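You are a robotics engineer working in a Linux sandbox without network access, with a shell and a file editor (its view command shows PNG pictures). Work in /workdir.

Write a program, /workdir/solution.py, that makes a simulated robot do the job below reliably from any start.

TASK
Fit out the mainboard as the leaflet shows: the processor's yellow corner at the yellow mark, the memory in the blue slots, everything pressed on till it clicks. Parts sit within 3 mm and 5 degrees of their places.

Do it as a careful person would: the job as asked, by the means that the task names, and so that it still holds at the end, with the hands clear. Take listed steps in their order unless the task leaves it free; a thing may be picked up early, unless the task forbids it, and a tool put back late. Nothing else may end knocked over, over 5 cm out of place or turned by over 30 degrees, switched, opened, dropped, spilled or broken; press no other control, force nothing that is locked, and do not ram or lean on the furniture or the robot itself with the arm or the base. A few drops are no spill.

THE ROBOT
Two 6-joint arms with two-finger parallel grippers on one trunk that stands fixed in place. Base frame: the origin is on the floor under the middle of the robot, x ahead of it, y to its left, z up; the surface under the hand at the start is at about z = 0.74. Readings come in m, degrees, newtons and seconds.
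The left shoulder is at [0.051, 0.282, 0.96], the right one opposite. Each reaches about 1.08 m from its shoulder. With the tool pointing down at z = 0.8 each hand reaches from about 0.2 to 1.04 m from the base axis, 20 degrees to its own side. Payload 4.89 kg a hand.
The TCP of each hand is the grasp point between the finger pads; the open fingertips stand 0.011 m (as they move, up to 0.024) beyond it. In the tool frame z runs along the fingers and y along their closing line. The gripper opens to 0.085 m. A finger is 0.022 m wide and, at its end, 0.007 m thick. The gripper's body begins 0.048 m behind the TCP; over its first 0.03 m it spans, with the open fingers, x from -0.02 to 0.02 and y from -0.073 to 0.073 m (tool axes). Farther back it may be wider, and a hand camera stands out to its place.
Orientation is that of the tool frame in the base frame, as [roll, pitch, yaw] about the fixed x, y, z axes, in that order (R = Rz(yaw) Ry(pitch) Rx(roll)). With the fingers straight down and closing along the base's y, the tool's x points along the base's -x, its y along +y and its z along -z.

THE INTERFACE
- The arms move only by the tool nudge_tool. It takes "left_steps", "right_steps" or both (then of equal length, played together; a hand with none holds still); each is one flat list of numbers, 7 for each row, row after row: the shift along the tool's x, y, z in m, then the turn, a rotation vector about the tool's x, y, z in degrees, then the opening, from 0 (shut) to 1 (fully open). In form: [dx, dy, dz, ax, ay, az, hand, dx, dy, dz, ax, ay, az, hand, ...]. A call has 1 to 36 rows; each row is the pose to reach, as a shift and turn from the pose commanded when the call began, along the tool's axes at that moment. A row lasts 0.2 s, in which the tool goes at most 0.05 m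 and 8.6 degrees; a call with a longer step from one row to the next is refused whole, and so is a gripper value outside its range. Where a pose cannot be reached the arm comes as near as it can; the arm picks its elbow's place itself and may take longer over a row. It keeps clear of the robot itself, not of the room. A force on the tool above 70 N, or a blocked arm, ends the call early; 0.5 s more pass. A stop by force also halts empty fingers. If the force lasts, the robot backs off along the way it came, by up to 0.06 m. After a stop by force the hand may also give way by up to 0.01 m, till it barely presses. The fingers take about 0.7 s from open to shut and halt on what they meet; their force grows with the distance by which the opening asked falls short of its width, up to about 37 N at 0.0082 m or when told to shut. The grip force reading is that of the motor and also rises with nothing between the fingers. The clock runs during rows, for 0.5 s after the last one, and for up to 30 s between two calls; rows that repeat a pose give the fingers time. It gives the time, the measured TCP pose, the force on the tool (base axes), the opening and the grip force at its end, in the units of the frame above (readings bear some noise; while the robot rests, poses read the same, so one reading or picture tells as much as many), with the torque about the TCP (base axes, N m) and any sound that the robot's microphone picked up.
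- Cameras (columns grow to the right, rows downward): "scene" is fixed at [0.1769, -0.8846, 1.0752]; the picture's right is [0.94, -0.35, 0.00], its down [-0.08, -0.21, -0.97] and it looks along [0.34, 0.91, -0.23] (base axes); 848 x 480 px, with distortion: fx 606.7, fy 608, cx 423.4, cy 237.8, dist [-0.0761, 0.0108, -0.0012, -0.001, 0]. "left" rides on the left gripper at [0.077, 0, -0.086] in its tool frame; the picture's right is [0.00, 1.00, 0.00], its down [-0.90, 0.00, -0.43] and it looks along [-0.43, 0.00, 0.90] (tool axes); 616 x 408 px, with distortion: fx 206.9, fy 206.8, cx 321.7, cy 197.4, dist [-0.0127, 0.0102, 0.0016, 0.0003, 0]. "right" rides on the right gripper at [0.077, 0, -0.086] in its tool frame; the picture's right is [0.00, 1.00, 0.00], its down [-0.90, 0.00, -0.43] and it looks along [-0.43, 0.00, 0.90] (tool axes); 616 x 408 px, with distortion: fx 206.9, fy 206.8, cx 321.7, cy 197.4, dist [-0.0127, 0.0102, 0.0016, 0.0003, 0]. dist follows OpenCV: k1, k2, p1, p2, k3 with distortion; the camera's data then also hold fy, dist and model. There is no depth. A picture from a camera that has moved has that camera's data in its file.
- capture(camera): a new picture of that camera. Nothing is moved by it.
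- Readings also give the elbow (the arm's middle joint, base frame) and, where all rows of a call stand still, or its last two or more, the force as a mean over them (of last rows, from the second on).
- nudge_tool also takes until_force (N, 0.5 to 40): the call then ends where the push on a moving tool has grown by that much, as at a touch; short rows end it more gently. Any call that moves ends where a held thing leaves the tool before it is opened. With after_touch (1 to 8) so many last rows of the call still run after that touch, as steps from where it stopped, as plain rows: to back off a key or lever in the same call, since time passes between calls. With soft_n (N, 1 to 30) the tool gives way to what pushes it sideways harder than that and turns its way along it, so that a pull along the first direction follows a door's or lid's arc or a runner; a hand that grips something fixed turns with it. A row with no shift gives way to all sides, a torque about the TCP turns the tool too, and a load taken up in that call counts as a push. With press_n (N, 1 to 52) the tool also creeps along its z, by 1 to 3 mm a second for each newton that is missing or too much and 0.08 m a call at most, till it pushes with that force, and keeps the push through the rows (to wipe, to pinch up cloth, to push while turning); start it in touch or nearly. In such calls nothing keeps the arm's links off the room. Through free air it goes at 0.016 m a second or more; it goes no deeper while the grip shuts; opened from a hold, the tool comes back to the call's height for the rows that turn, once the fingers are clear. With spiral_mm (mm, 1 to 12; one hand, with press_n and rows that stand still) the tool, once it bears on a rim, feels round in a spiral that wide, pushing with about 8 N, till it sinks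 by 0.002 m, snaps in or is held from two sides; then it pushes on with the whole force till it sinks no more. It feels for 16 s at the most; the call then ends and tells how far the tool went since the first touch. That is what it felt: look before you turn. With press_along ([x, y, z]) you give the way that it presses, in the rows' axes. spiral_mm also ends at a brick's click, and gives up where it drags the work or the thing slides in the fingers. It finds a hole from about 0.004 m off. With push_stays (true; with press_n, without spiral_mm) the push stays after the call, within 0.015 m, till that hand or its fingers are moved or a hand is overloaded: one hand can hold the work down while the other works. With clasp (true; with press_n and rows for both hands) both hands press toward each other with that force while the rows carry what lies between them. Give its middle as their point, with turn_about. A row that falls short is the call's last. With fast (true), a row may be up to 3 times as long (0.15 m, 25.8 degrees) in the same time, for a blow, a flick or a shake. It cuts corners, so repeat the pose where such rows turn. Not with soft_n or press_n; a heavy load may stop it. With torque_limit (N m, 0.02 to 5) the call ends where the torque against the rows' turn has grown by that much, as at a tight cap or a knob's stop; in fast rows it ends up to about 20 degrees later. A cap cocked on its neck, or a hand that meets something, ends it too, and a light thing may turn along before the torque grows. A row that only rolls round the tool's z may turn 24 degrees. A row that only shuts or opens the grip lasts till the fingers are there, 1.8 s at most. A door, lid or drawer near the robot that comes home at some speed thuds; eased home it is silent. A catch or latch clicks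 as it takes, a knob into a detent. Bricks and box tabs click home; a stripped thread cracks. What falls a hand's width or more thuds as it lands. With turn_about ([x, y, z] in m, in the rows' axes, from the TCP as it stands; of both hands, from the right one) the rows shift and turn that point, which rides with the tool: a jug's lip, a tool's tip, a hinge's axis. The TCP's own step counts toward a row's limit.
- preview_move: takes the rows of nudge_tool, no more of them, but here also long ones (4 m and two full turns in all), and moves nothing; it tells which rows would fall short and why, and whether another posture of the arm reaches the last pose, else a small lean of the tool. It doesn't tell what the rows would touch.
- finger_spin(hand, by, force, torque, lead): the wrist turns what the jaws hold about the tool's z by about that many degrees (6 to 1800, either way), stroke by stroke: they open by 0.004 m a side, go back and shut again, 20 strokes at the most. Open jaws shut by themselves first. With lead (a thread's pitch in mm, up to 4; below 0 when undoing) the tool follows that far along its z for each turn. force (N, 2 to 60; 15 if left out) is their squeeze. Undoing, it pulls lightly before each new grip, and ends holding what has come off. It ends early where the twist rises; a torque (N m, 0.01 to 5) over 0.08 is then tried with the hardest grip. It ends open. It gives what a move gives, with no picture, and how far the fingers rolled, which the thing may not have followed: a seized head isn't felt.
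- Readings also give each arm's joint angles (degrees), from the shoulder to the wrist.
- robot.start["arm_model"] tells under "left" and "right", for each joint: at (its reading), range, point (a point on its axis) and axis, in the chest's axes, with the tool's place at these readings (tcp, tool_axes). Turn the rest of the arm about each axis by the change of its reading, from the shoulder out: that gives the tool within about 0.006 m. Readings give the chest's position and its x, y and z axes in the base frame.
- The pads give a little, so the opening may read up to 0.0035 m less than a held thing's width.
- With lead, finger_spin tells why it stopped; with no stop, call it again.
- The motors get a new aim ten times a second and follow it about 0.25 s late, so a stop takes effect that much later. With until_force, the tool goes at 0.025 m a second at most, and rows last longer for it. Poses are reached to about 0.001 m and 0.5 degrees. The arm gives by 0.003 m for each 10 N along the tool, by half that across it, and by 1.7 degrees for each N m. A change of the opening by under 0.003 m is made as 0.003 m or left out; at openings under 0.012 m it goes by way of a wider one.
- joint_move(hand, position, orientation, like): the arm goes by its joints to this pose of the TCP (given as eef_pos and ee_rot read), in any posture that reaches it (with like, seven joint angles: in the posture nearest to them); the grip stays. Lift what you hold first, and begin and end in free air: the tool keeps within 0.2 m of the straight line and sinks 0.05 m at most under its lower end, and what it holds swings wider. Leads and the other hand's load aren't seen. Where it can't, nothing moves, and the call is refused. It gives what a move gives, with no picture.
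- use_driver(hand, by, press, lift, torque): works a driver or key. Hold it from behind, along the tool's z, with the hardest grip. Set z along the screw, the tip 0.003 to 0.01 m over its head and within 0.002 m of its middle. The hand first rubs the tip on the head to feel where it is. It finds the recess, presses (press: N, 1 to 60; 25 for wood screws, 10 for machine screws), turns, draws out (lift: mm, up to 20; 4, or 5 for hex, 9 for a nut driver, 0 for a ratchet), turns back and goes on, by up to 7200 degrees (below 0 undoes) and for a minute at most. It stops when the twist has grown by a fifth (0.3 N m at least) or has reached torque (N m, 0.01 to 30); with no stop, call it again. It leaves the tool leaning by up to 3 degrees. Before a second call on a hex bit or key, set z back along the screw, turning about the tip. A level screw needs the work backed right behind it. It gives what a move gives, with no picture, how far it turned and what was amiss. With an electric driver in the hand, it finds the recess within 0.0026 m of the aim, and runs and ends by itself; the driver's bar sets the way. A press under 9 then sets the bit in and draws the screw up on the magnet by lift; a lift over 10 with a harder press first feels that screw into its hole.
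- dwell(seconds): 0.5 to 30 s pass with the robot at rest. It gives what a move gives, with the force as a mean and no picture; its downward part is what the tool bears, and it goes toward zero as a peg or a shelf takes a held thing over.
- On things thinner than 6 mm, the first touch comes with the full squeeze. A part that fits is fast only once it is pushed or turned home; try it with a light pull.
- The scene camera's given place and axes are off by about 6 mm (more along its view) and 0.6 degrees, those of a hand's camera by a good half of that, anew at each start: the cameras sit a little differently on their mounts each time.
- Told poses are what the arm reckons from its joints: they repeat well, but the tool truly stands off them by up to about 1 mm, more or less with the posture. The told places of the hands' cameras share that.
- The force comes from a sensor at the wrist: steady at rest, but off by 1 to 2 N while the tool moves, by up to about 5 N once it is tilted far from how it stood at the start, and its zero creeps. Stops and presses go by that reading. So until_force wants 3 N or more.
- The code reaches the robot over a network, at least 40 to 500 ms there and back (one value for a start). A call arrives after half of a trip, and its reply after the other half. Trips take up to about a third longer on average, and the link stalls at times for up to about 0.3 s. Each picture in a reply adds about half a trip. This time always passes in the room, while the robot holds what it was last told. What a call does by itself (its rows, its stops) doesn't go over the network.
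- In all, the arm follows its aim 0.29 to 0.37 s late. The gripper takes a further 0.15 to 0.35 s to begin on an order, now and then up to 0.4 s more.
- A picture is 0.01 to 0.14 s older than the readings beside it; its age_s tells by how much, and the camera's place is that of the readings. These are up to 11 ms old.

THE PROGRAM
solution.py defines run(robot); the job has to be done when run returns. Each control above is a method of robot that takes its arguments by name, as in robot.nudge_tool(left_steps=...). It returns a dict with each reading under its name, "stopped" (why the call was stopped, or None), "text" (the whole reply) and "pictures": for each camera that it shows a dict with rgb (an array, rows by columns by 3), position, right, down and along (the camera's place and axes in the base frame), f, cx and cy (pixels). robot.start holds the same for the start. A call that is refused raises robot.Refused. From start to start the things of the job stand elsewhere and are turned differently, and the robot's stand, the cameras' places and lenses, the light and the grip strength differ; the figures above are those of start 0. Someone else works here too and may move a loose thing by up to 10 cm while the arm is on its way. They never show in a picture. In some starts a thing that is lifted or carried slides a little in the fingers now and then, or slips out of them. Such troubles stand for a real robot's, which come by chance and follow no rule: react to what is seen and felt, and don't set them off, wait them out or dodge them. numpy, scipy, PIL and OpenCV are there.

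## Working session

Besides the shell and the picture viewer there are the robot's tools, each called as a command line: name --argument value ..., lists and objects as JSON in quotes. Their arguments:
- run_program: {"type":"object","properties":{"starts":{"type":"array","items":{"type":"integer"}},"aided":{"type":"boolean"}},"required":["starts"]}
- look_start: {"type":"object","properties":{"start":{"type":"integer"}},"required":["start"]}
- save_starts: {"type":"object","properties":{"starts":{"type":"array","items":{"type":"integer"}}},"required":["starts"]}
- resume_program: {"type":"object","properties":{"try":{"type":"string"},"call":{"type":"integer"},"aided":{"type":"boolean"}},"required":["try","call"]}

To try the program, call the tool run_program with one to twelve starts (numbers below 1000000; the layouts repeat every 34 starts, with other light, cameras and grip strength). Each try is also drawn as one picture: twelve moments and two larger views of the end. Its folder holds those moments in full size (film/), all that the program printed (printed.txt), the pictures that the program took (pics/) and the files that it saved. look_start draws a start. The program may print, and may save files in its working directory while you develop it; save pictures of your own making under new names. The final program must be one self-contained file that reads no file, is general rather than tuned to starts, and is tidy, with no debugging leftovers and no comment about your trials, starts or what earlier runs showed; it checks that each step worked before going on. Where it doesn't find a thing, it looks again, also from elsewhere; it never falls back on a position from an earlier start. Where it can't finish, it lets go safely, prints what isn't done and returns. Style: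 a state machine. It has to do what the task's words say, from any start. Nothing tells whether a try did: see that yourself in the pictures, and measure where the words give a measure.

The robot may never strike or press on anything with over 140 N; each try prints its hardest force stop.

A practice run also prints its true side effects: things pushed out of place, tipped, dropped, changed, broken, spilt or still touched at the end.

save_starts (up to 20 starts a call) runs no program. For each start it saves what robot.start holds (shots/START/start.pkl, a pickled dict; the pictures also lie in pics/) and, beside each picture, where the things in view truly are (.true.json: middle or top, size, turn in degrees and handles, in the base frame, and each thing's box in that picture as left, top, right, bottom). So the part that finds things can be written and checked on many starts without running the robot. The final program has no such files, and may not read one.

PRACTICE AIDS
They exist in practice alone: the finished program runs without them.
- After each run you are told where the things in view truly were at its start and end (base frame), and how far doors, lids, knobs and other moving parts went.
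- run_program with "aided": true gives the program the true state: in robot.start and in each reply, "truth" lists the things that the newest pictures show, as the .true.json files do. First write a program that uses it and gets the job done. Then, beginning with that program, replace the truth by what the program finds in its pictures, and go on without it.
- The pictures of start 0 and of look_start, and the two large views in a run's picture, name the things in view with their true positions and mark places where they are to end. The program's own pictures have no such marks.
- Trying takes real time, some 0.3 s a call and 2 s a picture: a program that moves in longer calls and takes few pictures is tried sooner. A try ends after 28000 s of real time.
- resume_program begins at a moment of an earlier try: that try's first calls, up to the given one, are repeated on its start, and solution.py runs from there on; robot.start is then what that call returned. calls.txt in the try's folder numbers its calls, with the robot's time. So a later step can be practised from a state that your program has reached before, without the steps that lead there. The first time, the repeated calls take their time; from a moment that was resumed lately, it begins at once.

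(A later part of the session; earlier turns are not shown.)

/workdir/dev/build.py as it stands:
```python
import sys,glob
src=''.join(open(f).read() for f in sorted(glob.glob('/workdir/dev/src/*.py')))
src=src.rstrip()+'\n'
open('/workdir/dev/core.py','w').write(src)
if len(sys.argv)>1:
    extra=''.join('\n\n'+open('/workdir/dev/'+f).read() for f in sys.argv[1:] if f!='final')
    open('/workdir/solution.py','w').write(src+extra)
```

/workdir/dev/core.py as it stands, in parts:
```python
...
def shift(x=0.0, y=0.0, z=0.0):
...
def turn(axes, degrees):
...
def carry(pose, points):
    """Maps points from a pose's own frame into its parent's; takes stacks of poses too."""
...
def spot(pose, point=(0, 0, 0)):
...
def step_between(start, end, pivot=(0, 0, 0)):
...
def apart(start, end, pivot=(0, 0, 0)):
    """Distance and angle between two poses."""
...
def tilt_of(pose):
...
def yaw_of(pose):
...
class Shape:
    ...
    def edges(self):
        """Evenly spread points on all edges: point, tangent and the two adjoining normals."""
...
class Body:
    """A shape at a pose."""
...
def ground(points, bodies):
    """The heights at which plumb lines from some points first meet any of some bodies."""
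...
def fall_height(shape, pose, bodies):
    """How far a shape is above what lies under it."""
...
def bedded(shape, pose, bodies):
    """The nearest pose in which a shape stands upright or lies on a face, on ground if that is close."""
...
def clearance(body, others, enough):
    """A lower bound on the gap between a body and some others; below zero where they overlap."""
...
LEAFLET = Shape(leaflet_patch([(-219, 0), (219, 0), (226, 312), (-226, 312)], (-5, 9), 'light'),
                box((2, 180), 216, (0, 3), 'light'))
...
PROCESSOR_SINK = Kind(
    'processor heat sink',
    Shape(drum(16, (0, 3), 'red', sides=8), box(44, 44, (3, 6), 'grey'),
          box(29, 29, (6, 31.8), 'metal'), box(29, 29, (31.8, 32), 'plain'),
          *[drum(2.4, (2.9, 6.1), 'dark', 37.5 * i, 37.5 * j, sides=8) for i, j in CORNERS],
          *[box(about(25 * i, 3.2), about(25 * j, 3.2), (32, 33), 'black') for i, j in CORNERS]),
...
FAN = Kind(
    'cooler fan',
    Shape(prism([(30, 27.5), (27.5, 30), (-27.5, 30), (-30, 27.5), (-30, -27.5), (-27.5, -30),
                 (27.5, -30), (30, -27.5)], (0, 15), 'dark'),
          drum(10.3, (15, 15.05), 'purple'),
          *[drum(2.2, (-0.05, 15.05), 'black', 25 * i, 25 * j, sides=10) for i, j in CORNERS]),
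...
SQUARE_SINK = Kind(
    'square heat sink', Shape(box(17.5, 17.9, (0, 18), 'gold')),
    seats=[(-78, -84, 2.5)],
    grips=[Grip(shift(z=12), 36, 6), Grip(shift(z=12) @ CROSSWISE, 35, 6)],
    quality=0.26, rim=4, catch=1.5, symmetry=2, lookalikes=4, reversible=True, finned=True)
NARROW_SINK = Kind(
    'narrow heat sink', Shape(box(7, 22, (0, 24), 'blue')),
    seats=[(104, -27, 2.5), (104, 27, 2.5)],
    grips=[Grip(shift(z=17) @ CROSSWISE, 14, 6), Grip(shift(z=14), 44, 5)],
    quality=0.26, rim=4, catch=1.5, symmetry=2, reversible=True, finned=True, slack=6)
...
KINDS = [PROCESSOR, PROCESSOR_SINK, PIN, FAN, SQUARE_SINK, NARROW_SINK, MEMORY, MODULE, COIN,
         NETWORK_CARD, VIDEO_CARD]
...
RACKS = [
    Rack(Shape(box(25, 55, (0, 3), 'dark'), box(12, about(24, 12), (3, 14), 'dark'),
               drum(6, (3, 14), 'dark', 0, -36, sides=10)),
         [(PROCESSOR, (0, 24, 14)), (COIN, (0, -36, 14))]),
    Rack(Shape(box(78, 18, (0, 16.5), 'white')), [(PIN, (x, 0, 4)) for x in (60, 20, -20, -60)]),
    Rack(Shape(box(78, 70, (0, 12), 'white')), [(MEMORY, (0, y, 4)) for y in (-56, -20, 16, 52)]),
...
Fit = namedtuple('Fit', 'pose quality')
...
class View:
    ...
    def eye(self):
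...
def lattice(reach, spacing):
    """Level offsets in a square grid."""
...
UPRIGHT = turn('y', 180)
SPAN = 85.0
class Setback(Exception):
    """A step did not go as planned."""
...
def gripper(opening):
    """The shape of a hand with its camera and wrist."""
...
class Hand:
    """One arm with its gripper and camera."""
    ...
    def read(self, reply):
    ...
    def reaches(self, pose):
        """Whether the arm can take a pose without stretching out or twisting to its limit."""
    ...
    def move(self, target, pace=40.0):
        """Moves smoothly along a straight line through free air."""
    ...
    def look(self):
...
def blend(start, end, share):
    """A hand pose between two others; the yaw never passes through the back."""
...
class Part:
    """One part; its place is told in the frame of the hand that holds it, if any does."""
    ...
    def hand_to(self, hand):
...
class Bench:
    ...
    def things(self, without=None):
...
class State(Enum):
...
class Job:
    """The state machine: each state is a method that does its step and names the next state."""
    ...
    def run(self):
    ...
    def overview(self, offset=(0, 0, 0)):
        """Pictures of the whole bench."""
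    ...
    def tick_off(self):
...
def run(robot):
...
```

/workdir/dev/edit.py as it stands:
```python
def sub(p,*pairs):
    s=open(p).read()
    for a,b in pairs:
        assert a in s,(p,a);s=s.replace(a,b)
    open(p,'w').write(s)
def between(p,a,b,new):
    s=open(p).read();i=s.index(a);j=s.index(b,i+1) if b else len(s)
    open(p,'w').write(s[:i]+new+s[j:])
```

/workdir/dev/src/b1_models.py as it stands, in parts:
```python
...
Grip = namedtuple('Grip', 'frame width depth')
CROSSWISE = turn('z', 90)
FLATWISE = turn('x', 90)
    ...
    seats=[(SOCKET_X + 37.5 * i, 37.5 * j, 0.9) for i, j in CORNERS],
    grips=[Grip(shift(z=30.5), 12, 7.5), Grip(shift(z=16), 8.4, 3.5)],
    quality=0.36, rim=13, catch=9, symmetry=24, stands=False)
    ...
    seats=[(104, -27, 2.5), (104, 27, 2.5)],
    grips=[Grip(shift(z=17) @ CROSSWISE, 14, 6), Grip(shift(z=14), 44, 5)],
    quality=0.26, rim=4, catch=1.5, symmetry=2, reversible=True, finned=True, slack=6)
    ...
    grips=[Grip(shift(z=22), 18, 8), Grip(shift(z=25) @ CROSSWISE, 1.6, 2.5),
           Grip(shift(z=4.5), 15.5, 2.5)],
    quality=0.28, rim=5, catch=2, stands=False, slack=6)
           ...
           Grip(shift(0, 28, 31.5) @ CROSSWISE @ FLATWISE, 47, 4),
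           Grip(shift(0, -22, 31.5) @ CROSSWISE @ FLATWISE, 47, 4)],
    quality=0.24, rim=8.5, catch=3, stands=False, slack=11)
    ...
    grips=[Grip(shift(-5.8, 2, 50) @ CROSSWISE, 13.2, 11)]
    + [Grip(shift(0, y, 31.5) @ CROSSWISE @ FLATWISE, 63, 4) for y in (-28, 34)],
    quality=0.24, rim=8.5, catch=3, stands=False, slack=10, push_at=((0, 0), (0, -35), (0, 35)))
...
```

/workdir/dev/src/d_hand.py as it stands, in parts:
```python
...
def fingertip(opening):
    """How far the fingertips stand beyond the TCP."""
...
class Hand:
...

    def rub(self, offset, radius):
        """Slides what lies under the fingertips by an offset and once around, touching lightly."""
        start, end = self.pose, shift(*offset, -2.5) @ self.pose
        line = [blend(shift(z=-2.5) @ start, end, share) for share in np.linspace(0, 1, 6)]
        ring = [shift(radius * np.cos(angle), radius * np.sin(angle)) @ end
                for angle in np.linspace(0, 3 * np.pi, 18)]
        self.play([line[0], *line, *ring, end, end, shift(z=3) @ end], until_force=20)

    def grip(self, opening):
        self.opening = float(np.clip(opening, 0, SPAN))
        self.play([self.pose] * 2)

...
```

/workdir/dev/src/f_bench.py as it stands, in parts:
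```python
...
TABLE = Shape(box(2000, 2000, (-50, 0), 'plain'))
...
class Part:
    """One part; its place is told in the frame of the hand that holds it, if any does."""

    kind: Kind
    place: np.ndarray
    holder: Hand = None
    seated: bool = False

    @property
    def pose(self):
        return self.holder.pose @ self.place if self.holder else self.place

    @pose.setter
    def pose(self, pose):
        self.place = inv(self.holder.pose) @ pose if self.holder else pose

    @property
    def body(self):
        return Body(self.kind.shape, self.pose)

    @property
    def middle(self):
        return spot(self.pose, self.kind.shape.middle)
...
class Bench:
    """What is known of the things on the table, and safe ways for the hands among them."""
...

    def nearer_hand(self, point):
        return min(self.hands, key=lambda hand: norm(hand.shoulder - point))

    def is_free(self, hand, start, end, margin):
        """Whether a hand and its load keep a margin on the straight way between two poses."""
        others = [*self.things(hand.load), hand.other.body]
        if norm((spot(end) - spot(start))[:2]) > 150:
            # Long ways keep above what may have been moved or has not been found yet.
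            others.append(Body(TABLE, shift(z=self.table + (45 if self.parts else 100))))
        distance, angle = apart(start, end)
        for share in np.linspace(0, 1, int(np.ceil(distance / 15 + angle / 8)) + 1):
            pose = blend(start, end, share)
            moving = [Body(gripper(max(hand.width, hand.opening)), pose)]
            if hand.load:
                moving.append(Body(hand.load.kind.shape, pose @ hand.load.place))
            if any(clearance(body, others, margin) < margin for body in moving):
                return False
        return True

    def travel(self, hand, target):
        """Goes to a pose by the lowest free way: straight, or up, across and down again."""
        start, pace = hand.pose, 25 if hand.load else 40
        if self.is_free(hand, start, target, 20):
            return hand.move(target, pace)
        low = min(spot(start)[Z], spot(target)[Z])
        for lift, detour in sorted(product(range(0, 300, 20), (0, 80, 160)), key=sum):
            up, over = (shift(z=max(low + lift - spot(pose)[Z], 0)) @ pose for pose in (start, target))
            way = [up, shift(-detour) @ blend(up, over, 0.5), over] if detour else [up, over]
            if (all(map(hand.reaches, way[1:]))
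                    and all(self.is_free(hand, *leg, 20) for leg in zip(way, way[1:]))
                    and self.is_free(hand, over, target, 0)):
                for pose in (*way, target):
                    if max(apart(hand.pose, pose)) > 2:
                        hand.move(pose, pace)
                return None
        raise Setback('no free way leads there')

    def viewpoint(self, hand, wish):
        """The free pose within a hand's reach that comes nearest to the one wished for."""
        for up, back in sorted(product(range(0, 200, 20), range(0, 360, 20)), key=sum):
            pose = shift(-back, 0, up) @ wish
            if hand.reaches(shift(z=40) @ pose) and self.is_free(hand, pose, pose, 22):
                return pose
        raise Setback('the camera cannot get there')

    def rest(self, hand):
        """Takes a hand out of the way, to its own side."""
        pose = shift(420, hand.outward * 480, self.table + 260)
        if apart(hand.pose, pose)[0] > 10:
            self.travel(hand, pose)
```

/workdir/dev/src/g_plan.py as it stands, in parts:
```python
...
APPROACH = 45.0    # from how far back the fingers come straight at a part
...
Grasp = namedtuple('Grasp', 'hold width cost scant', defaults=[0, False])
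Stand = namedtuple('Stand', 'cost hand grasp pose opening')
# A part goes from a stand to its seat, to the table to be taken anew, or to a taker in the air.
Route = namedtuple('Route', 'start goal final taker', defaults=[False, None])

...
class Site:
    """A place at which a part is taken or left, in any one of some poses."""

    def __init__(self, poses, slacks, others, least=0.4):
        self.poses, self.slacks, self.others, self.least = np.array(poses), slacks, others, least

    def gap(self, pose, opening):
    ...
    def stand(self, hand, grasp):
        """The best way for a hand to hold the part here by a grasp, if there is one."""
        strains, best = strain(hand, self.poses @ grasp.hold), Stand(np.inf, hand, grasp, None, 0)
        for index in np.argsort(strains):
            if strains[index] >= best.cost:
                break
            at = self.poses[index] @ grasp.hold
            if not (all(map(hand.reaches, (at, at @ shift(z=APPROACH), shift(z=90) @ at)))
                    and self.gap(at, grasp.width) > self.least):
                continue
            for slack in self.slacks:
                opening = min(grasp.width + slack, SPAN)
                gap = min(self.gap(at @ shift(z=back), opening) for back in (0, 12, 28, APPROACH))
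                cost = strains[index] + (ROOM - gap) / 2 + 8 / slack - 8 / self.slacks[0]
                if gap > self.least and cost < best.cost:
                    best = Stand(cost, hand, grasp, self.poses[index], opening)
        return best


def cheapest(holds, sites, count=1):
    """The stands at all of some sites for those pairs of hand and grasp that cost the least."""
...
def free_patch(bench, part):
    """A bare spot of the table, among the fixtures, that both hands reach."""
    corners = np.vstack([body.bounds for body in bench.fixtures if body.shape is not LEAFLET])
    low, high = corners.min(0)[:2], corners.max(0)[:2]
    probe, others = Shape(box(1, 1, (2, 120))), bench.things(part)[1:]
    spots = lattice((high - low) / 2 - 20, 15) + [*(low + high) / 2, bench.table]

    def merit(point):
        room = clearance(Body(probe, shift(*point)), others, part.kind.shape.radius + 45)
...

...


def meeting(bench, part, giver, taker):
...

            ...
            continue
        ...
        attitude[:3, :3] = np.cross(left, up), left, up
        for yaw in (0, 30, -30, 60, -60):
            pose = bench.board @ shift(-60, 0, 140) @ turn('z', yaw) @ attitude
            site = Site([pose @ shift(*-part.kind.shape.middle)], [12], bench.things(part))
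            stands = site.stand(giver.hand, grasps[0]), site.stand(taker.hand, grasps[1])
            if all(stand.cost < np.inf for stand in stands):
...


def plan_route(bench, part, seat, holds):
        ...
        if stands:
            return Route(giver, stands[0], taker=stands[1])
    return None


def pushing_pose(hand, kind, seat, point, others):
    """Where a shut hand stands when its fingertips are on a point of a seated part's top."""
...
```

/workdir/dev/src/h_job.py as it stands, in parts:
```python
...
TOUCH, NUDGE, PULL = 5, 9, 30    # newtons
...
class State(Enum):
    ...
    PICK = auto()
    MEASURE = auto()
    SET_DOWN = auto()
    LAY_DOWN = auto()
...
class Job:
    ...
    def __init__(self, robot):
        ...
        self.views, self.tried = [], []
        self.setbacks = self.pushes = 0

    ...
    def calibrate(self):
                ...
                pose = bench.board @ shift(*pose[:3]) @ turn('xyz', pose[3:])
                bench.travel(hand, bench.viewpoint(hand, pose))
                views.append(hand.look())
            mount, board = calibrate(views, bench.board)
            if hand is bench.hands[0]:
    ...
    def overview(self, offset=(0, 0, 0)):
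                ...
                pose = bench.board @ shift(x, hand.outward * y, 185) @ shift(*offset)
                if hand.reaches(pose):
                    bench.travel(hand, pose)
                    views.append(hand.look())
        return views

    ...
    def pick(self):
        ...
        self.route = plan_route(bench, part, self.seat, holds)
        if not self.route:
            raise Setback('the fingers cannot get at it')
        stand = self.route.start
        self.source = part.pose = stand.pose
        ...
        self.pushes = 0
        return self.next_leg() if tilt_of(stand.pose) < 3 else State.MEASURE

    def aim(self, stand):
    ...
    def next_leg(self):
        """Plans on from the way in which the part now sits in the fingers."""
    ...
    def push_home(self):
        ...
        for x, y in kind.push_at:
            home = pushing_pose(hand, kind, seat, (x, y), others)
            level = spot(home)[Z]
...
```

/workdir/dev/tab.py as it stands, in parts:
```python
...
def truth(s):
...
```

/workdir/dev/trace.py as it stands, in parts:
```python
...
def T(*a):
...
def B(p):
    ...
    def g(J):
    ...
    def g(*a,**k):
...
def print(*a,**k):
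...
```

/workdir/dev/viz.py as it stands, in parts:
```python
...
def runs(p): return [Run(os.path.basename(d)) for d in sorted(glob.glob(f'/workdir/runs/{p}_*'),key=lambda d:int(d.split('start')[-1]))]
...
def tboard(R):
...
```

```bash
cd /workdir/dev; cat > mock.py <<'EOF'
# kinematic dry run: python3 mock.py mode first last   (mode: plain | moved | drop)
import sys,os,time,pickle,collections
import core
from core import *
os.chdir('/workdir');import tab
mode=sys.argv[1]
class Robot:
    start=pickle.load(open('shots/0/start.pkl','rb'));Refused=KeyError
W=collections.Counter();ST=['']
def play(h,poses,**k):
    assert len(poses)<=36
    prev=h.pose
    for p in poses:
        d,a=apart(prev,p);prev=p
        if d>50 or a>8.6: W['LONGROW '+ST[0]]+=1
    if not all(map(h.reaches,poses)): W['unreach '+ST[0]]+=1
    h.reading=poses[-1];W['calls']+=1
    if not h.load: h.width=h.opening
Hand.play=play
def feel(h,depth,force,way=(0,0,-1),slow=24):
    brisk=max(depth-slow,0);assert np.ceil(brisk/15)+np.ceil((depth-brisk)/1.5)+1<=36
    t=tuple(way)==(0,0,-1) and bool(h.load or h.opening==0)
    h.reading=shift(*np.array(way)*(depth-7*t))@h.pose;return t
Hand.feel=feel
def press(h,level,f): h.reading=shift(z=level-h.pose[2,3])@h.pose;h.clicks+=1;return True
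Hand.press=press;Hand.look=lambda h:None
core.calibrate=lambda v,b:(np.eye(4),b);core.register=lambda v,b:np.eye(4)
core.refine=lambda s,p,*a:Fit(p,1);core.right_way_round=lambda k,p,*a:p;core.fit_in_hand=lambda s,h,p,v:Fit(h@p,1)
def seize(J,st):
    st.hand.reading=J.part.pose@st.grasp.hold;st.hand.opening=0;st.hand.width=st.grasp.width;J.part.hand_to(st.hand)
Job.seize=seize
for s in State:
    if s is not State.DONE:
        def w(J,f=getattr(Job,s.name.lower()),n=s.name): ST[0]=n+' '+(J.part.kind.name[:9] if J.part else '');return f(J)
        setattr(Job,s.name.lower(),w)
core.print=lambda *a:W.update([' '.join(a)[:70]]) if 'fitted out' not in a[0] else 0
NAMES={k.name:k for k in KINDS};Job.PATIENCE=2
_fin=Job.finish
def fin(J):
    if J.todo and J.part:
        p=inv(J.bench.board)@J.source;W['SKIP %s %s y%.0f t%.0f'%(J.part.kind.name,spot(p,J.part.kind.shape.middle).round(),yaw_of(p),tilt_of(p))]+=1
        if J.part.holder: J.part.hand_to(None)
        for h in J.bench.hands: h.reading=shift(420,h.outward*480,1000)
        return J.tick_off()
    return _fin(J)
Job.finish=fin
_ch=Job.choose
def choose(J):
    r=_ch(J)
    if r is State.LOCATE and mode=='drop':
        p=J.part;sh=p.kind.shape;b=J.bench;O=b.things(p)
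        for _ in range(300):
            a=[shift(),turn('x',90),turn('x',-90),turn('y',90),turn('y',-90)][rng.integers(5)];e=np.ptp(carry(a,sh.corners),axis=0)
            if e[2]>1.8*e[:2].min(): continue
            u=rng.random();c=p.middle*u+spot(J.seat)*(1-u)+rng.normal(size=3)*25
            P=bedded(sh,shift(*c[:2],950)@turn('z',rng.uniform(0,360) if sh.radius<50 else rng.normal()*25)@a@shift(*-sh.middle),O);P=shift(z=-fall_height(sh,P,O))@P
            m=spot(P,sh.middle);low=carry(P,sh.corners)[:,2].min()
            if (ground(m+lattice(4,4),O)>low-1).mean()>.6: p.pose=J.source=P;break
    return r
Job.choose=choose
for s in range(int(sys.argv[2]),int(sys.argv[3])):
    rng=np.random.default_rng(s);T=tab.truth(s%34);g=lambda n:[t for t in T if t['name']==n];r=g('red video card')
    o=1e3*(np.array(r[0]['centre'][:2])-[0.424,0.323] if r else np.array(g('blue network card')[0]['centre'][:2])-[0.366,0.335])
    board=shift(513+o[0],60.5+o[1],759.6);core.search=lambda *a,**k:[Fit(board,1)]
    def survey(J):
        b=J.bench;J.overview()
        for r,p in zip(RACKS,[(-150,-234),(20,-336),(60,256),(-115,255)]):
            pose=b.board@shift(*p,-19.6);b.fixtures.append(Body(r.shape,pose));b.parts+=[Part(k,pose@shift(*q)) for k,q in r.stock]
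        b.fixtures.append(Body(LEAFLET,b.board@shift(225,-30,-19.6)))
        loose=[t for t in T if t['name'] in('processor heat sink','cooler fan','narrow heat sink')]
        for k in (PROCESSOR_SINK,FAN,NARROW_SINK,NARROW_SINK,SQUARE_SINK):
            t=next((t for t in loose if t['name']==k.name),None)
            if t: loose.remove(t);P0=shift(*np.multiply(t['centre'][:2],1e3),b.table)@turn('z',t['yaw']+90)
            for _ in range(3000):
                P=P0 if t else b.board@shift(rng.uniform(-190,100),rng.uniform(-360,330),-19.6)@turn('z',rng.uniform(0,360))
                if t and mode!='moved': break
                if t: P=shift(*rng.uniform(-75,75,2))@P@turn('z',rng.uniform(-40,40))
                if clearance(Body(k.shape,P),b.things()[1:],9)>8 and (inv(b.board)@P)[0,3]>-230: break
            b.parts.append(Part(k,P))
        return State.CHOOSE
    Job.survey=survey;W.clear();t=time.time();Job(Robot).run();n=W.pop('calls')
    if W: print(s,o.round(),n,'%.0fs'%(time.time()-t),'; '.join(W),flush=True)
EOF
python3 build.py; export OMP_NUM_THREADS=1 OPENBLAS_NUM_THREADS=1; (timeout 570 python3 mock.py plain 0 17 > /tmp/a.txt 2>&1 &  timeout 570 python3 mock.py plain 17 34 > /tmp/b.txt 2>&1; wait); cat /tmp/a.txt /tmp/b.txt | cut -c1-260
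```

```text
0 [0. 0.] 273 7s processor, PUSH_HOME: it is 1.0 mm above and 0.0 mm beside its place; processor heat sink, PUSH_HOME: it is 1.0 mm above and 0.0 mm beside i; SKIP processor heat sink [35.  0. 24.] y180 t0
1 [200. -50.] 253 8s processor, PUSH_HOME: it is 1.0 mm above and 0.0 mm beside its place; processor heat sink, PICK: the fingers cannot get at it; SKIP processor heat sink [ 273. -242.   -3.] y34 t0
2 [100. -50.] 274 5s processor, PUSH_HOME: it is 1.0 mm above and 0.0 mm beside its place; processor heat sink, PUSH_HOME: it is 1.0 mm above and 0.0 mm beside i; SKIP processor heat sink [35.  0. 24.] y180 t0
3 [100.   0.] 273 5s processor, PUSH_HOME: it is 1.0 mm above and 0.0 mm beside its place; processor heat sink, PUSH_HOME: it is 1.0 mm above and 0.0 mm beside i; SKIP processor heat sink [35.  0. 24.] y180 t0
4 [50.  0.] 274 5s processor, PUSH_HOME: it is 1.0 mm above and 0.0 mm beside its place; processor heat sink, PUSH_HOME: it is 1.0 mm above and 0.0 mm beside i; SKIP processor heat sink [35.  0. 24.] y180 t0
5 [ 150. -150.] 271 8s processor, PUSH_HOME: it is 1.0 mm above and 0.0 mm beside its place; processor heat sink, PUSH_HOME: it is 1.0 mm above and 0.0 mm beside i; SKIP processor heat sink [35.  0. 24.] y180 t0; cooler fan, PICK: the fingers cannot get at it;
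6 [ 150. -150.] 269 5s processor, PUSH_HOME: it is 1.0 mm above and 0.0 mm beside its place; processor heat sink, PUSH_HOME: it is 1.0 mm above and 0.0 mm beside i; SKIP processor heat sink [35.  0. 24.] y0 t0
7 [50.  0.] 272 5s processor, PUSH_HOME: it is 1.0 mm above and 0.0 mm beside its place; processor heat sink, PUSH_HOME: it is 1.0 mm above and 0.0 mm beside i; SKIP processor heat sink [35.  0. 24.] y180 t0
8 [ 50. -50.] 272 5s processor, PUSH_HOME: it is 1.0 mm above and 0.0 mm beside its place; processor heat sink, PUSH_HOME: it is 1.0 mm above and 0.0 mm beside i; SKIP processor heat sink [35.  0. 24.] y180 t0
9 [150.   0.] 282 6s processor, PUSH_HOME: it is 1.0 mm above and 0.0 mm beside its place; processor heat sink, PUSH_HOME: it is 1.0 mm above and 0.0 mm beside i; SKIP processor heat sink [35.  0. 24.] y180 t0
10 [ 50. -50.] 273 5s processor, PUSH_HOME: it is 1.0 mm above and 0.0 mm beside its place; processor heat sink, PUSH_HOME: it is 1.0 mm above and 0.0 mm beside i; SKIP processor heat sink [35.  0. 24.] y0 t0
11 [ 150. -100.] 269 5s processor, PUSH_HOME: it is 1.0 mm above and 0.0 mm beside its place; processor heat sink, PUSH_HOME: it is 1.0 mm above and 0.0 mm beside i; SKIP processor heat sink [35.  0. 24.] y180 t0
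12 [ 150. -100.] 269 5s processor, PUSH_HOME: it is 1.0 mm above and 0.0 mm beside its place; processor heat sink, PUSH_HOME: it is 1.0 mm above and 0.0 mm beside i; SKIP processor heat sink [35.  0. 24.] y180 t0
13 [ 150. -100.] 271 6s processor, PUSH_HOME: it is 1.0 mm above and 0.0 mm beside its place; processor heat sink, PUSH_HOME: it is 1.0 mm above and 0.0 mm beside i; SKIP processor heat sink [35.  0. 24.] y0 t0
14 [100.  50.] 271 5s processor, PUSH_HOME: it is 1.0 mm above and 0.0 mm beside its place; processor heat sink, PUSH_HOME: it is 1.0 mm above and 0.0 mm beside i; SKIP processor heat sink [35.  0. 24.] y0 t0
15 [100.   0.] 274 10s processor, PUSH_HOME: it is 1.0 mm above and 0.0 mm beside its place; processor heat sink, PUSH_HOME: it is 1.0 mm above and 0.0 mm beside i; SKIP processor heat sink [35.  0. 24.] y180 t0; cooler fan, PICK: the fingers cannot get at it;
16 [0. 0.] 271 6s processor, PUSH_HOME: it is 1.0 mm above and 0.0 mm beside its place; processor heat sink, PUSH_HOME: it is 1.0 mm above and 0.0 mm beside i; SKIP processor heat sink [35.  0. 24.] y180 t0
17 [100. -50.] 275 8s processor, PUSH_HOME: it is 1.0 mm above and 0.0 mm beside its place; processor heat sink, PUSH_HOME: it is 1.0 mm above and 0.0 mm beside i; SKIP processor heat sink [35.  0. 24.] y180 t0
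18 [200.  50.] 276 5s processor, PUSH_HOME: it is 1.0 mm above and 0.0 mm beside its place; processor heat sink, PUSH_HOME: it is 1.0 mm above and 0.0 mm beside i; SKIP processor heat sink [35.  0. 24.] y180 t0
19 [  50. -100.] 270 5s processor, PUSH_HOME: it is 1.0 mm above and 0.0 mm beside its place; processor heat sink, PUSH_HOME: it is 1.0 mm above and 0.0 mm beside i; SKIP processor heat sink [35.  0. 24.] y0 t0
20 [100.   0.] 275 5s processor, PUSH_HOME: it is 1.0 mm above and 0.0 mm beside its place; processor heat sink, PUSH_HOME: it is 1.0 mm above and 0.0 mm beside i; SKIP processor heat sink [35.  0. 24.] y0 t0
21 [ 50. -50.] 274 5s processor, PUSH_HOME: it is 1.0 mm above and 0.0 mm beside its place; processor heat sink, PUSH_HOME: it is 1.0 mm above and 0.0 mm beside i; SKIP processor heat sink [35.  0. 24.] y0 t0
22 [   0. -150.] 269 5s processor, PUSH_HOME: it is 1.0 mm above and 0.0 mm beside its place; processor heat sink, PUSH_HOME: it is 1.0 mm above and 0.0 mm beside i; SKIP processor heat sink [35.  0. 24.] y0 t0
23 [   0. -100.] 271 5s processor, PUSH_HOME: it is 1.0 mm above and 0.0 mm beside its place; processor heat sink, PUSH_HOME: it is 1.0 mm above and 0.0 mm beside i; SKIP processor heat sink [35.  0. 24.] y180 t0
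24 [100.   0.] 273 5s processor, PUSH_HOME: it is 1.0 mm above and 0.0 mm beside its place; processor heat sink, PUSH_HOME: it is 1.0 mm above and 0.0 mm beside i; SKIP processor heat sink [35.  0. 24.] y180 t0
25 [ 100. -150.] 270 5s processor, PUSH_HOME: it is 1.0 mm above and 0.0 mm beside its place; processor heat sink, PUSH_HOME: it is 1.0 mm above and 0.0 mm beside i; SKIP processor heat sink [35.  0. 24.] y0 t0
26 [50. 50.] 271 5s processor, PUSH_HOME: it is 1.0 mm above and 0.0 mm beside its place; processor heat sink, PUSH_HOME: it is 1.0 mm above and 0.0 mm beside i; SKIP processor heat sink [35.  0. 24.] y180 t0
27 [200.  50.] 274 6s processor, PUSH_HOME: it is 1.0 mm above and 0.0 mm beside its place; processor heat sink, PUSH_HOME: it is 1.0 mm above and 0.0 mm beside i; SKIP processor heat sink [35.  0. 24.] y180 t0
28 [100. -50.] 275 5s processor, PUSH_HOME: it is 1.0 mm above and 0.0 mm beside its place; processor heat sink, PUSH_HOME: it is 1.0 mm above and 0.0 mm beside i; SKIP processor heat sink [35.  0. 24.] y180 t0
29 [  50. -100.] 272 9s processor, PUSH_HOME: it is 1.0 mm above and 0.0 mm beside its place; processor heat sink, PUSH_HOME: it is 1.0 mm above and 0.0 mm beside i; SKIP processor heat sink [35.  0. 24.] y180 t0; cooler fan, PICK: the fingers cannot get at it
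30 [ 200. -100.] 269 5s processor, PUSH_HOME: it is 1.0 mm above and 0.0 mm beside its place; processor heat sink, PUSH_HOME: it is 1.0 mm above and 0.0 mm beside i; SKIP processor heat sink [35.  0. 24.] y0 t0
31 [ 150. -100.] 269 6s processor, PUSH_HOME: it is 1.0 mm above and 0.0 mm beside its place; processor heat sink, PUSH_HOME: it is 1.0 mm above and 0.0 mm beside i; SKIP processor heat sink [35.  0. 24.] y180 t0
32 [ 200. -150.] 273 6s processor, PUSH_HOME: it is 1.0 mm above and 0.0 mm beside its place; processor heat sink, PUSH_HOME: it is 1.0 mm above and 0.0 mm beside i; SKIP processor heat sink [35.  0. 24.] y180 t0
33 [ 100. -150.] 273 6s processor, PUSH_HOME: it is 1.0 mm above and 0.0 mm beside its place; processor heat sink, PUSH_HOME: it is 1.0 mm above and 0.0 mm beside i; SKIP processor heat sink [35.  0. 24.] y0 t0
```

```bash
cd /workdir/dev; sed -i 's/(depth-7\*t)/(depth-(7 if h.load else 6)*t)/' mock.py; cat > mk <<'EOF'
#!/bin/bash
# mk mode first last
cd /workdir/dev; python3 build.py; export OMP_NUM_THREADS=1 OPENBLAS_NUM_THREADS=1; m=$(( ($2+$3)/2 ))
timeout 560 python3 mock.py $1 $2 $m > /tmp/a.txt 2>&1 & timeout 560 python3 mock.py $1 $m $3 > /tmp/b.txt 2>&1; wait
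cat /tmp/a.txt /tmp/b.txt | sed -E 's/[a-z ]+, PICK: the fingers cannot get at it;//g; s/ +/ /g; s/heat sink//g' | cut -c1-${4:-230} | head -${5:-25}
EOF
chmod +x mk; ./mk plain 0 34; ./py <<'EOF'
for R in runs('010'):
    if os.path.exists(R.d+'/leaf.pkl'): L=pickle.load(open(R.d+'/leaf.pkl','rb'));print(R.name,(spot(L)-spot(tboard(R))).round(),round(yaw_of(L)),end='; ')
EOF
```

```text
1 [200. -50.] 242 10 SKIP processor  [ 273. -242. -3.] y34 t0
5 [ 150. -150.] 246 9 SKIP cooler fan [ 239. -266. -12.] y37 t0
15 [100. 0.] 246 10 SKIP cooler fan [ 239. -198. -12.] y-165 t0
29 [ 50. -100.] 247 10 SKIP cooler fan [ 227. -226. -12.] y-24 t0
0 [197. -94. -13.] 13; 1 [168. 129. -15.] -2; 4 [189.  28. -14.] 4; 13 [221.  37. -14.] -3; 14 [179.  18. -14.] -3; 18 [226. -73. -13.] -7; 19 [228.   2. -13.] 0; 20 [208.  12. -14.] 1; 27 [222.  24. -13.] -5; 32 [184.  -2. -14.] 4; 
```

```bash
cd /workdir/dev; python3 - <<'EOF'
from edit import *
sub('mock.py',("""        b.fixtures.append(Body(LEAFLET,b.board@shift(225,-30,-19.6)))
""",""),("""        for k in (PROCESSOR_SINK,FAN,NARROW""","""        LB=[Body(NAMES[t['name']].shape,shift(*np.multiply(t['centre'][:2],1e3),b.table)@turn('z',t['yaw']+90)) for t in loose]
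        for _ in range(3000):
            L=Body(LEAFLET,b.board@shift(rng.uniform(168,230),rng.uniform(-100,135),-19.6)@turn('z',rng.normal()*5))
            if clearance(L,LB+b.fixtures,9)>8: break
        b.fixtures.append(L)
        for k in (PROCESSOR_SINK,FAN,NARROW"""))
EOF
./mk plain 0 34; echo moved; ./mk moved 34 102
```

```text
15 [100. 0.] 237 6s cooler fan, LOCATE: no free way leads there; SKIP cooler fan [ 239. -198. -12.] y-165 t0
moved
35 [200. -50.] 246 5s unreach PICK processor; unreach INSERT processor
69 [200. -50.] 243 9 SKIP processor  [ 342. -208. -3.] y-5 t0
94 [50. 50.] 257 7s cooler fan, PICK: no free way leads there; SKIP cooler fan [ 222. -211. -12.] y-35 t0
```

```bash
cd /workdir/dev; python3 - <<'EOF'
from edit import *
between('src/f_bench.py','    def is_free(','    def rest(','''    def is_free(self, hand, start, end, margin):
        """Whether a hand can go straight from one pose to another, and keep a margin with its load."""
        others = [*self.things(hand.load), hand.other.body]
        if norm((spot(end) - spot(start))[:2]) > 150:
            # Long ways keep above what may have been moved or has not been found yet.
            others.append(Body(TABLE, shift(z=self.table + (45 if self.parts else 100))))
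        distance, angle = apart(start, end)
        for share in np.linspace(1, 0, int(np.ceil(distance / 15 + angle / 8)) + 1):
            pose = blend(start, end, share)
            moving = [Body(gripper(max(hand.width, hand.opening)), pose)]
            if hand.load:
                moving.append(Body(hand.load.kind.shape, pose @ hand.load.place))
            if ((share and not hand.reaches(pose))
                    or any(clearance(body, others, margin) < margin for body in moving)):
                return False
        return True

    def way(self, hand, target):
        """The lowest free way to a pose: straight, or up, across and down again."""
        start = hand.pose
        low = min(spot(start)[Z], spot(target)[Z])
        bends = sorted(product(range(0, 300, 20), (0, 80, 160)), key=sum)
        for margin, (lift, detour) in product((20, 8, 1), bends):
            up, over = (shift(z=max(low + lift - spot(pose)[Z], 0)) @ pose for pose in (start, target))
            way = [up, shift(-detour) @ blend(up, over, 0.5), over] if detour else [up, over]
            if (all(self.is_free(hand, pose, pose, margin) for pose in way[1:])
                    and all(self.is_free(hand, *leg, margin) for leg in zip(way, way[1:]))
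                    and self.is_free(hand, over, target, 0)):
                return [*way, target]
        raise Setback('no free way leads there')

    def travel(self, hand, target):
        for pose in self.way(hand, target):
            if max(apart(hand.pose, pose)) > 2:
                hand.move(pose, 25 if hand.load else 40)

    def viewpoint(self, hand, wish):
        """The free pose within a hand's reach that comes nearest to the one wished for."""
        for up, back in sorted(product(range(0, 200, 20), range(0, 360, 20)), key=sum):
            pose = shift(-back, 0, up) @ wish
            if self.is_free(hand, shift(z=120) @ pose, pose, 22) and hand.reaches(shift(z=40) @ pose):
                return pose
        raise Setback('the camera cannot get there')

''')
sub('src/f_bench.py',("if self.is_free(hand, shift(z=120) @ pose, pose, 22) and hand.reaches(shift(z=40) @ pose):","if self.is_free(hand, shift(z=90) @ pose, pose, 22):"))
sub('src/h_job.py',('''                if hand.reaches(pose):
                    bench.travel(hand, pose)
                    views.append(hand.look())
''','''                bench.travel(hand, bench.viewpoint(hand, pose))
                views.append(hand.look())
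'''))
EOF
./mk plain 0 34; echo moved; ./mk moved 34 102; echo drop; ./mk drop 0 12 420
```

```text
moved
35 [200. -50.] 247 7s unreach PICK processor; unreach INSERT processor
69 [200. -50.] 243 10 SKIP processor  [ 342. -208. -3.] y-5 t0
94 [50. 50.] 257 8s cooler fan, PICK: no free way leads there; SKIP cooler fan [ 222. -211. -12.] y-35 t0
drop
0 [0. 0.] 350 31 SKIP security module [-132. 150. -17.] y-170 t93; SKIP network card [-130. 274. -0.] y-8 t90
1 [200. -50.] 369 39s narrow , HAND_OVER: no free way leads there; SKIP narrow  [ 8. -217. -10.] y-0 t90; memory stick, HAND_OVER: no free way leads there; SKIP memory stick [ 44. 265. -6.] y-61 t90; SKIP security module [-118. 74. 3.] y77 t93; video card, HAND_OVER: no free way leads there; SKIP video card [-64. 218. -1.] y43 t90
4 [50. 0.] 324 61 SKIP processor [ -62. -161. -17.] y175 t0; SKIP push pin [ 86. -307. -15.] y101 t81; SKIP push pin [ -9. -129. -5.] y-89 t81; SKIP network card [-140. 251. -0.] y14 t90
5 [ 150. -150.] 357 30 SKIP memory stick [ 67. 285. -6.] y-2 t90
6 [ 150. -150.] 352 32 SKIP security module [-157. -20. -17.] y-161 t93
7 [50. 0.] 379 56 SKIP push pin [74. 8. 18.] y85 t82
8 [ 50. -50.] 358 33 SKIP security module [-114. 184. -5.] y137 t93; SKIP network card [-136. 202. -0.] y34 t90
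9 [150. 0.] 355 36 SKIP narrow  [ 6. 71. 14.] y-26 t90
10 [ 50. -50.] 365 28 SKIP security module [-143. 153. -17.] y132 t93
11 [ 150. -100.] 340 24 SKIP network card [-132. 250. -0.] y13 t90
```

```bash
cd /workdir/dev; python3 - <<'EOF'
from edit import *
sub('src/b1_models.py',
("grips=[Grip(shift(z=30.5), 12, 7.5), Grip(shift(z=16), 8.4, 3.5)],","grips=[Grip(shift(z=30.5), 12, 7.5), Grip(shift(z=16), 8.4, 3.5),\n           Grip(shift(z=18) @ FLATWISE, 35.5, 3)],"),
("           Grip(shift(z=4.5), 15.5, 2.5)],","           Grip(shift(z=4.5), 15.5, 2.5), Grip(shift(z=14) @ FLATWISE, 28, 2.5)],"),
("Grip(shift(z=14), 44, 5)],","Grip(shift(z=14), 44, 5),\n           Grip(shift(z=12) @ FLATWISE, 24, 4)],"),
("           Grip(shift(0, -22, 31.5) @ CROSSWISE @ FLATWISE, 47, 4)],","           Grip(shift(0, -22, 31.5) @ CROSSWISE @ FLATWISE, 47, 4),\n           Grip(shift(0, 0, 27.75) @ CROSSWISE @ FLATWISE, 55.5, 4), Grip(shift(0, 11.3, 36), 78, 4)],"),
("    + [Grip(shift(0, y, 31.5) @ CROSSWISE @ FLATWISE, 63, 4) for y in (-28, 34)],","    + [Grip(shift(0, y, 31.5) @ CROSSWISE @ FLATWISE, 63, 4) for y in (-28, 3, 34)],"),
)
sub('src/g_plan.py',
('''            if not (all(map(hand.reaches, (at, at @ shift(z=APPROACH), shift(z=90) @ at)))
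                    and self.gap(at, grasp.width) > self.least):
                continue
''','''            way = [at @ shift(z=back) for back in (0, 12, 28, self.approach)]
            way += [shift(z=up) @ way[-1] for up in (50, 100)]
            if not (all(map(hand.reaches, (at, way[-2]))) and self.gap(at, grasp.width) > self.least):
                continue
'''),
("min(self.gap(at @ shift(z=back), opening) for back in (0, 12, 28, APPROACH))","min(self.gap(pose, opening) for pose in way)"),
('''others, least=0.4):
        self.poses, self.slacks, self.others, self.least = np.array(poses), slacks, others, least
''','''others, least=0.4, approach=APPROACH):
        self.poses, self.slacks, self.others = np.array(poses), slacks, others
        self.least, self.approach = least, approach
'''),
('''        for yaw in (0, 30, -30, 60, -60):
            pose = bench.board @ shift(-60, 0, 140) @ turn('z', yaw) @ attitude
            site = Site([pose @ shift(*-part.kind.shape.middle)], [12], bench.things(part))
''','''        for x, yaw in product((-60, -150), (0, 30, -30, 60, -60)):
            pose = bench.board @ shift(x, 0, 140) @ turn('z', yaw) @ attitude
            site = Site([pose @ shift(*-part.kind.shape.middle)], [12], bench.things(part),
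                        approach=2 * APPROACH)
'''),
('''            return Route(giver, stands[0], taker=stands[1])
    return None
''','''            return Route(giver, stands[0], taker=stands[1])
    return Route(givers[0], None) if givers else None
'''),
("# A part goes from a stand to its seat, to the table to be taken anew, or to a taker in the air.","# A part goes from a stand to its seat, to the table to be taken anew, or to a taker in the air.\n# With no goal it is only fetched out into the open."))
between('src/g_plan.py','def pushing_pose(','','''def pushing_pose(hand, body, point, others):
    """Where a shut hand stands when its fingertips are on a body's top, over a point of it."""
    point = spot(body.pose, point)
    top = shift(*point[:2], max(ground(point[None] + [0, 0, 200], [body])[0], point[Z]))
    holds = [(hand, Grasp(turn('z', yaw) @ lean @ shift(z=fingertip(0)), 0, cost=yaw % 90 == 0))
             for yaw in range(0, 360, 45) for lean in (shift(), turn('y', -15) @ shift(10))]
    for stand, in cheapest(holds, [Site([shift(z=1) @ top], [1], others)]):
        return top @ stand.grasp.hold
    raise Setback('the fingers cannot get at it to press it')


def ways_out(bench, part):
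    """Level shifts that slide a part into more open ground, the best first."""
    shape, others = part.kind.shape, bench.things(part)
    around = (carry(part.pose, shape.edges[0][::8])[:, None] + lattice(14, 14)).reshape(-1, 3)
    low, high = bench.extent

    def fit(offset):
        return clearance(Body(shape, shift(*offset, 2) @ part.pose), others, 0)

    def hindrance(offset):
        end = part.middle[:2] + offset
        walls = ground(around + [*offset, 80], others) > around[:, Z].min() + 2
        jam = fit((0, 0)) - min(fit(share * offset) for share in (0.25, 0.5, 0.75, 1))
        return walls.mean() + max(jam, 0) / 3 + np.maximum(low - end, end - high).clip(0).sum() / 20

    offsets = [spot(turn('z', angle), (length, 0, 0))[:2]
               for length in (15, 30, 50) for angle in range(0, 360, 30)]
    return sorted(offsets, key=hindrance)


''')
sub('src/g_plan.py',('''    corners = np.vstack([body.bounds for body in bench.fixtures if body.shape is not LEAFLET])
    low, high = corners.min(0)[:2], corners.max(0)[:2]
''','''    low, high = bench.extent
'''))
sub('src/f_bench.py',('''    def nearer_hand(''','''    @property
    def extent(self):
        """Two corners of a stretch that is surely table, since the board and the racks stand on it."""
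        corners = np.vstack([body.bounds for body in self.fixtures if body.shape is not LEAFLET])
        return corners.min(0)[:2], corners.max(0)[:2]

    def nearer_hand('''))
between('src/d_hand.py','    def rub(','    def grip(','''    def rub(self, offset, radius=0.0, depth=2.5):
        """Slides what lies under the fingertips by an offset and then in a ring, touching lightly."""
        start = shift(z=-depth) @ self.pose
        end = shift(*offset) @ start
        line = [blend(start, end, share) for share in np.linspace(0, 1, 12)]
        ring = [shift(radius * np.cos(angle), radius * np.sin(angle)) @ end
                for angle in np.linspace(0, 3 * np.pi, 18 if radius else 0)]
        self.play([start, *line, *ring, end, end, shift(z=depth + 1) @ end], until_force=16)

''')
sub('src/h_job.py',
("    MEASURE = auto()\n","    SLIDE_OUT = auto()\n    MEASURE = auto()\n"),
("            raise Setback('the fingers cannot get at it')\n","            return State.SLIDE_OUT\n"),
("        return self.next_leg() if tilt_of(stand.pose) < 3 else State.MEASURE\n","""        if not self.route.goal:
            return State.LAY_DOWN
        return self.next_leg() if tilt_of(stand.pose) < 3 else State.MEASURE

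    def slide_out(self):
        \"\"\"Draws a part that the fingers cannot get around into the open, with their tips on its top.\"\"\"
        part, bench = self.part, self.bench
        hand, offset = bench.nearer_hand(part.middle), ways_out(bench, part)[self.slides % 6]
        self.slides += 1
        bench.rest(hand.other)
        hand.grip(0)
        touch = pushing_pose(hand, part.body, part.kind.shape.middle, bench.things(part))
        bench.travel(hand, shift(z=30) @ touch)
        if hand.feel(36, TOUCH, slow=36):
            hand.rub(offset, depth=6)
        self.source = part.pose = shift(*offset) @ part.pose
        raise Setback('the fingers could not get around it')
"""),
("""        if not self.route:
            return State.LAY_DOWN
        if self.route.final:""","""        if not self.route.goal:
            return State.LAY_DOWN
        if self.route.final:"""),
("pushing_pose(hand, kind, seat, (x, y), others)","pushing_pose(hand, Body(kind.shape, seat), (x, y, 0), others)"),
("self.setbacks = self.pushes = 0","self.setbacks = self.pushes = self.slides = 0"))
EOF
./mk moved 94 96; echo drop; ./mk drop 0 16 420
```

```text
94 [50. 50.] 257 11s cooler fan, PICK: no free way leads there; SKIP cooler fan [ 222. -211. -12.] y-35 t0
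drop
0 [0. 0.] 378 31s security module, SLIDE_OUT: the fingers cannot get at it to press it; SKIP security module [ -4. -202. -30.] y-90 t90; network card, SLIDE_OUT: the fingers could not get around it
1 [200. -50.] 386 40s unreach PICK processor; unreach INSERT processor; narrow , SLIDE_OUT: the fingers could not get around it; SKIP narrow  [ 36. -197. -26.] y-90 t90; security module, SLIDE_OUT: the fingers cannot get at it to press it; SKIP security module [ 1. -202. -30.] y90 t90
4 [50. 0.] 395 132s processor, SLIDE_OUT: the fingers could not get around it; push pin, SLIDE_OUT: the fingers cannot get at it to press it; SKIP push pin [ 4. -202. -27.] y-120 t90; SKIP push pin [ -12. -202. -27.] y-0 t90; network card, SLIDE_OUT: the fingers could not get around it
5 [ 150. -150.] 374 33s memory stick, SLIDE_OUT: the fingers could not get around it
6 [ 150. -150.] 362 29s security module, SLIDE_OUT: the fingers cannot get at it to press it; SKIP security module [ 5. -202. -30.] y-180 t90
7 [50. 0.] 393 79s push pin, SLIDE_OUT: the fingers cannot get at it to press it; SKIP push pin [ -11. -202. -27.] y-165 t90
8 [ 50. -50.] 385 36s security module, SLIDE_OUT: the fingers cannot get at it to press it; SKIP security module [ 1. -202. -30.] y90 t90
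9 [150. 0.] 363 77s push pin, SLIDE_OUT: the fingers cannot get at it to press it; SKIP push pin [ 1. -202. -27.] y135 t90; narrow , SLIDE_OUT: the fingers could not get around it; SKIP narrow  [ 28. -197. -26.] y-90 t90
10 [ 50. -50.] 378 28s security module, SLIDE_OUT: the fingers could not get around it
11 [ 150. -100.] 374 28s network card, SLIDE_OUT: the fingers could not get around it
13 [ 150. -100.] 363 72s push pin, SLIDE_OUT: the fingers cannot get at it to press it; SKIP push pin [ 0. -202. -27.] y-60 t90; memory stick, SLIDE_OUT: the fingers could not get around it
15 [100. 0.] 373 71s push pin, SLIDE_OUT: the fingers cannot get at it to press it; SKIP push pin [ -3. -202. -27.] y-45 t90
```

```bash
cd /workdir/dev; python3 - <<'EOF'
from edit import *
sub('mock.py',("Job.choose=choose\n","""Job.choose=choose
_lo=Job.locate
def locate(J):
    p=J.part
    if J.tried or J.slides:
        O=J.bench.things(p);P=shift(z=40)@bedded(p.kind.shape,p.pose,O);p.pose=shift(z=-fall_height(p.kind.shape,P,O))@P
    return _lo(J)
Job.locate=locate
_way=Bench.way
def way(b,h,t):
    try: return _way(b,h,t)
    except Setback:
        f=lambda p:'%s y%.0f t%.0f free%d'%(spot(inv(b.board)@p).round(),yaw_of(p),tilt_of(p),b.is_free(h,p,p,0));W[h.side+f(h.pose)+'>'+f(t)+str([int(b.is_free(h,shift(z=z)@t,t,0)) for z in (20,60,100)])]+=1;raise
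Bench.way=way
"""),("W['unreach '+ST[0]]+=1","W['unreach '+ST[0]+sys._getframe(1).f_code.co_name+sys._getframe(2).f_code.co_name]+=1"))
EOF
./mk moved 94 96 400; ./mk plain 1 2; echo drop; ./mk drop 0 16 420 | sed -E 's/[a-z ]+, SLIDE_OUT: the fingers could not get around it;?/ (slid)/g'
```

```text
94 [50. 50.] 257 10s right[ 157. -211. 73.] y0 t0 free1>[ 222. -211. 46.] y-35 t0 free1[0, 0, 0]; cooler fan, PICK: no free way leads there; SKIP cooler fan [ 222. -211. -12.] y-35 t0
drop
0 [0. 0.] 385 25 (slid)
1 [200. -50.] 388 28s unreach PICK processordrawpick; unreach INSERT processormovetravel; SKIP narrow  [ -4. -217. -8.] y-135 t0
4 [50. 0.] 394 73 (slid) (slid)
5 [ 150. -150.] 374 32 (slid)
9 [150. 0.] 357 38s SKIP narrow  [ -4. -217. -8.] y45 t0
10 [ 50. -50.] 378 27 (slid)
11 [ 150. -100.] 374 28 (slid)
13 [ 150. -100.] 362 45 (slid)
```

```bash
cd /workdir/dev; sed -i 's/and self.is_free(hand, over, target, 0)):/and self.is_free(hand, over, target, -3)):/' src/f_bench.py; ./mk moved 94 96; cat > sab.py <<'EOF'
# dev only: lets parts fall on their way, to practise the recoveries
SAB={'done':set(),'count':None};SHARE=0.6
_play=Hand.play
def _splay(h,poses,**k):
    J=JOB[0]
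    if h.load and TAG[0]=='insert' and id(h.load) not in SAB['done']:
        if 'rng' not in SAB: SAB['rng']=np.random.default_rng(int(J.bench.board[0,3]*1e4))
        r=SAB['rng'];far=norm((spot(poses[-1])-spot(h.pose))[:2])>30
        if far or r.random()<0.15:
            SAB['done'].add(id(h.load))
            if r.random()<SHARE:
                n=int(r.integers(1,len(poses)));rows=[];tool=inv(h.pose@UPRIGHT);P=(list(poses)+[poses[-1]]*3)[:n+3]
                for i,pose in enumerate(P):
                    s=step_between(np.eye(4),tool@pose@UPRIGHT);rows+=[*s[:3]/1000,*np.degrees(s[3:]),0 if i<n-2 else (h.width+3)/SPAN]
                h.read(h.robot.nudge_tool(**{h.side+'_steps':list(map(float,rows))}));T('   SABOTAGE',B(h.pose))
                return _play(h,[h.pose]*3)
    return _play(h,poses,**k)
Hand.play=_splay
EOF
python3 build.py harness.py trace.py sab.py
```

```text
(no output)
```

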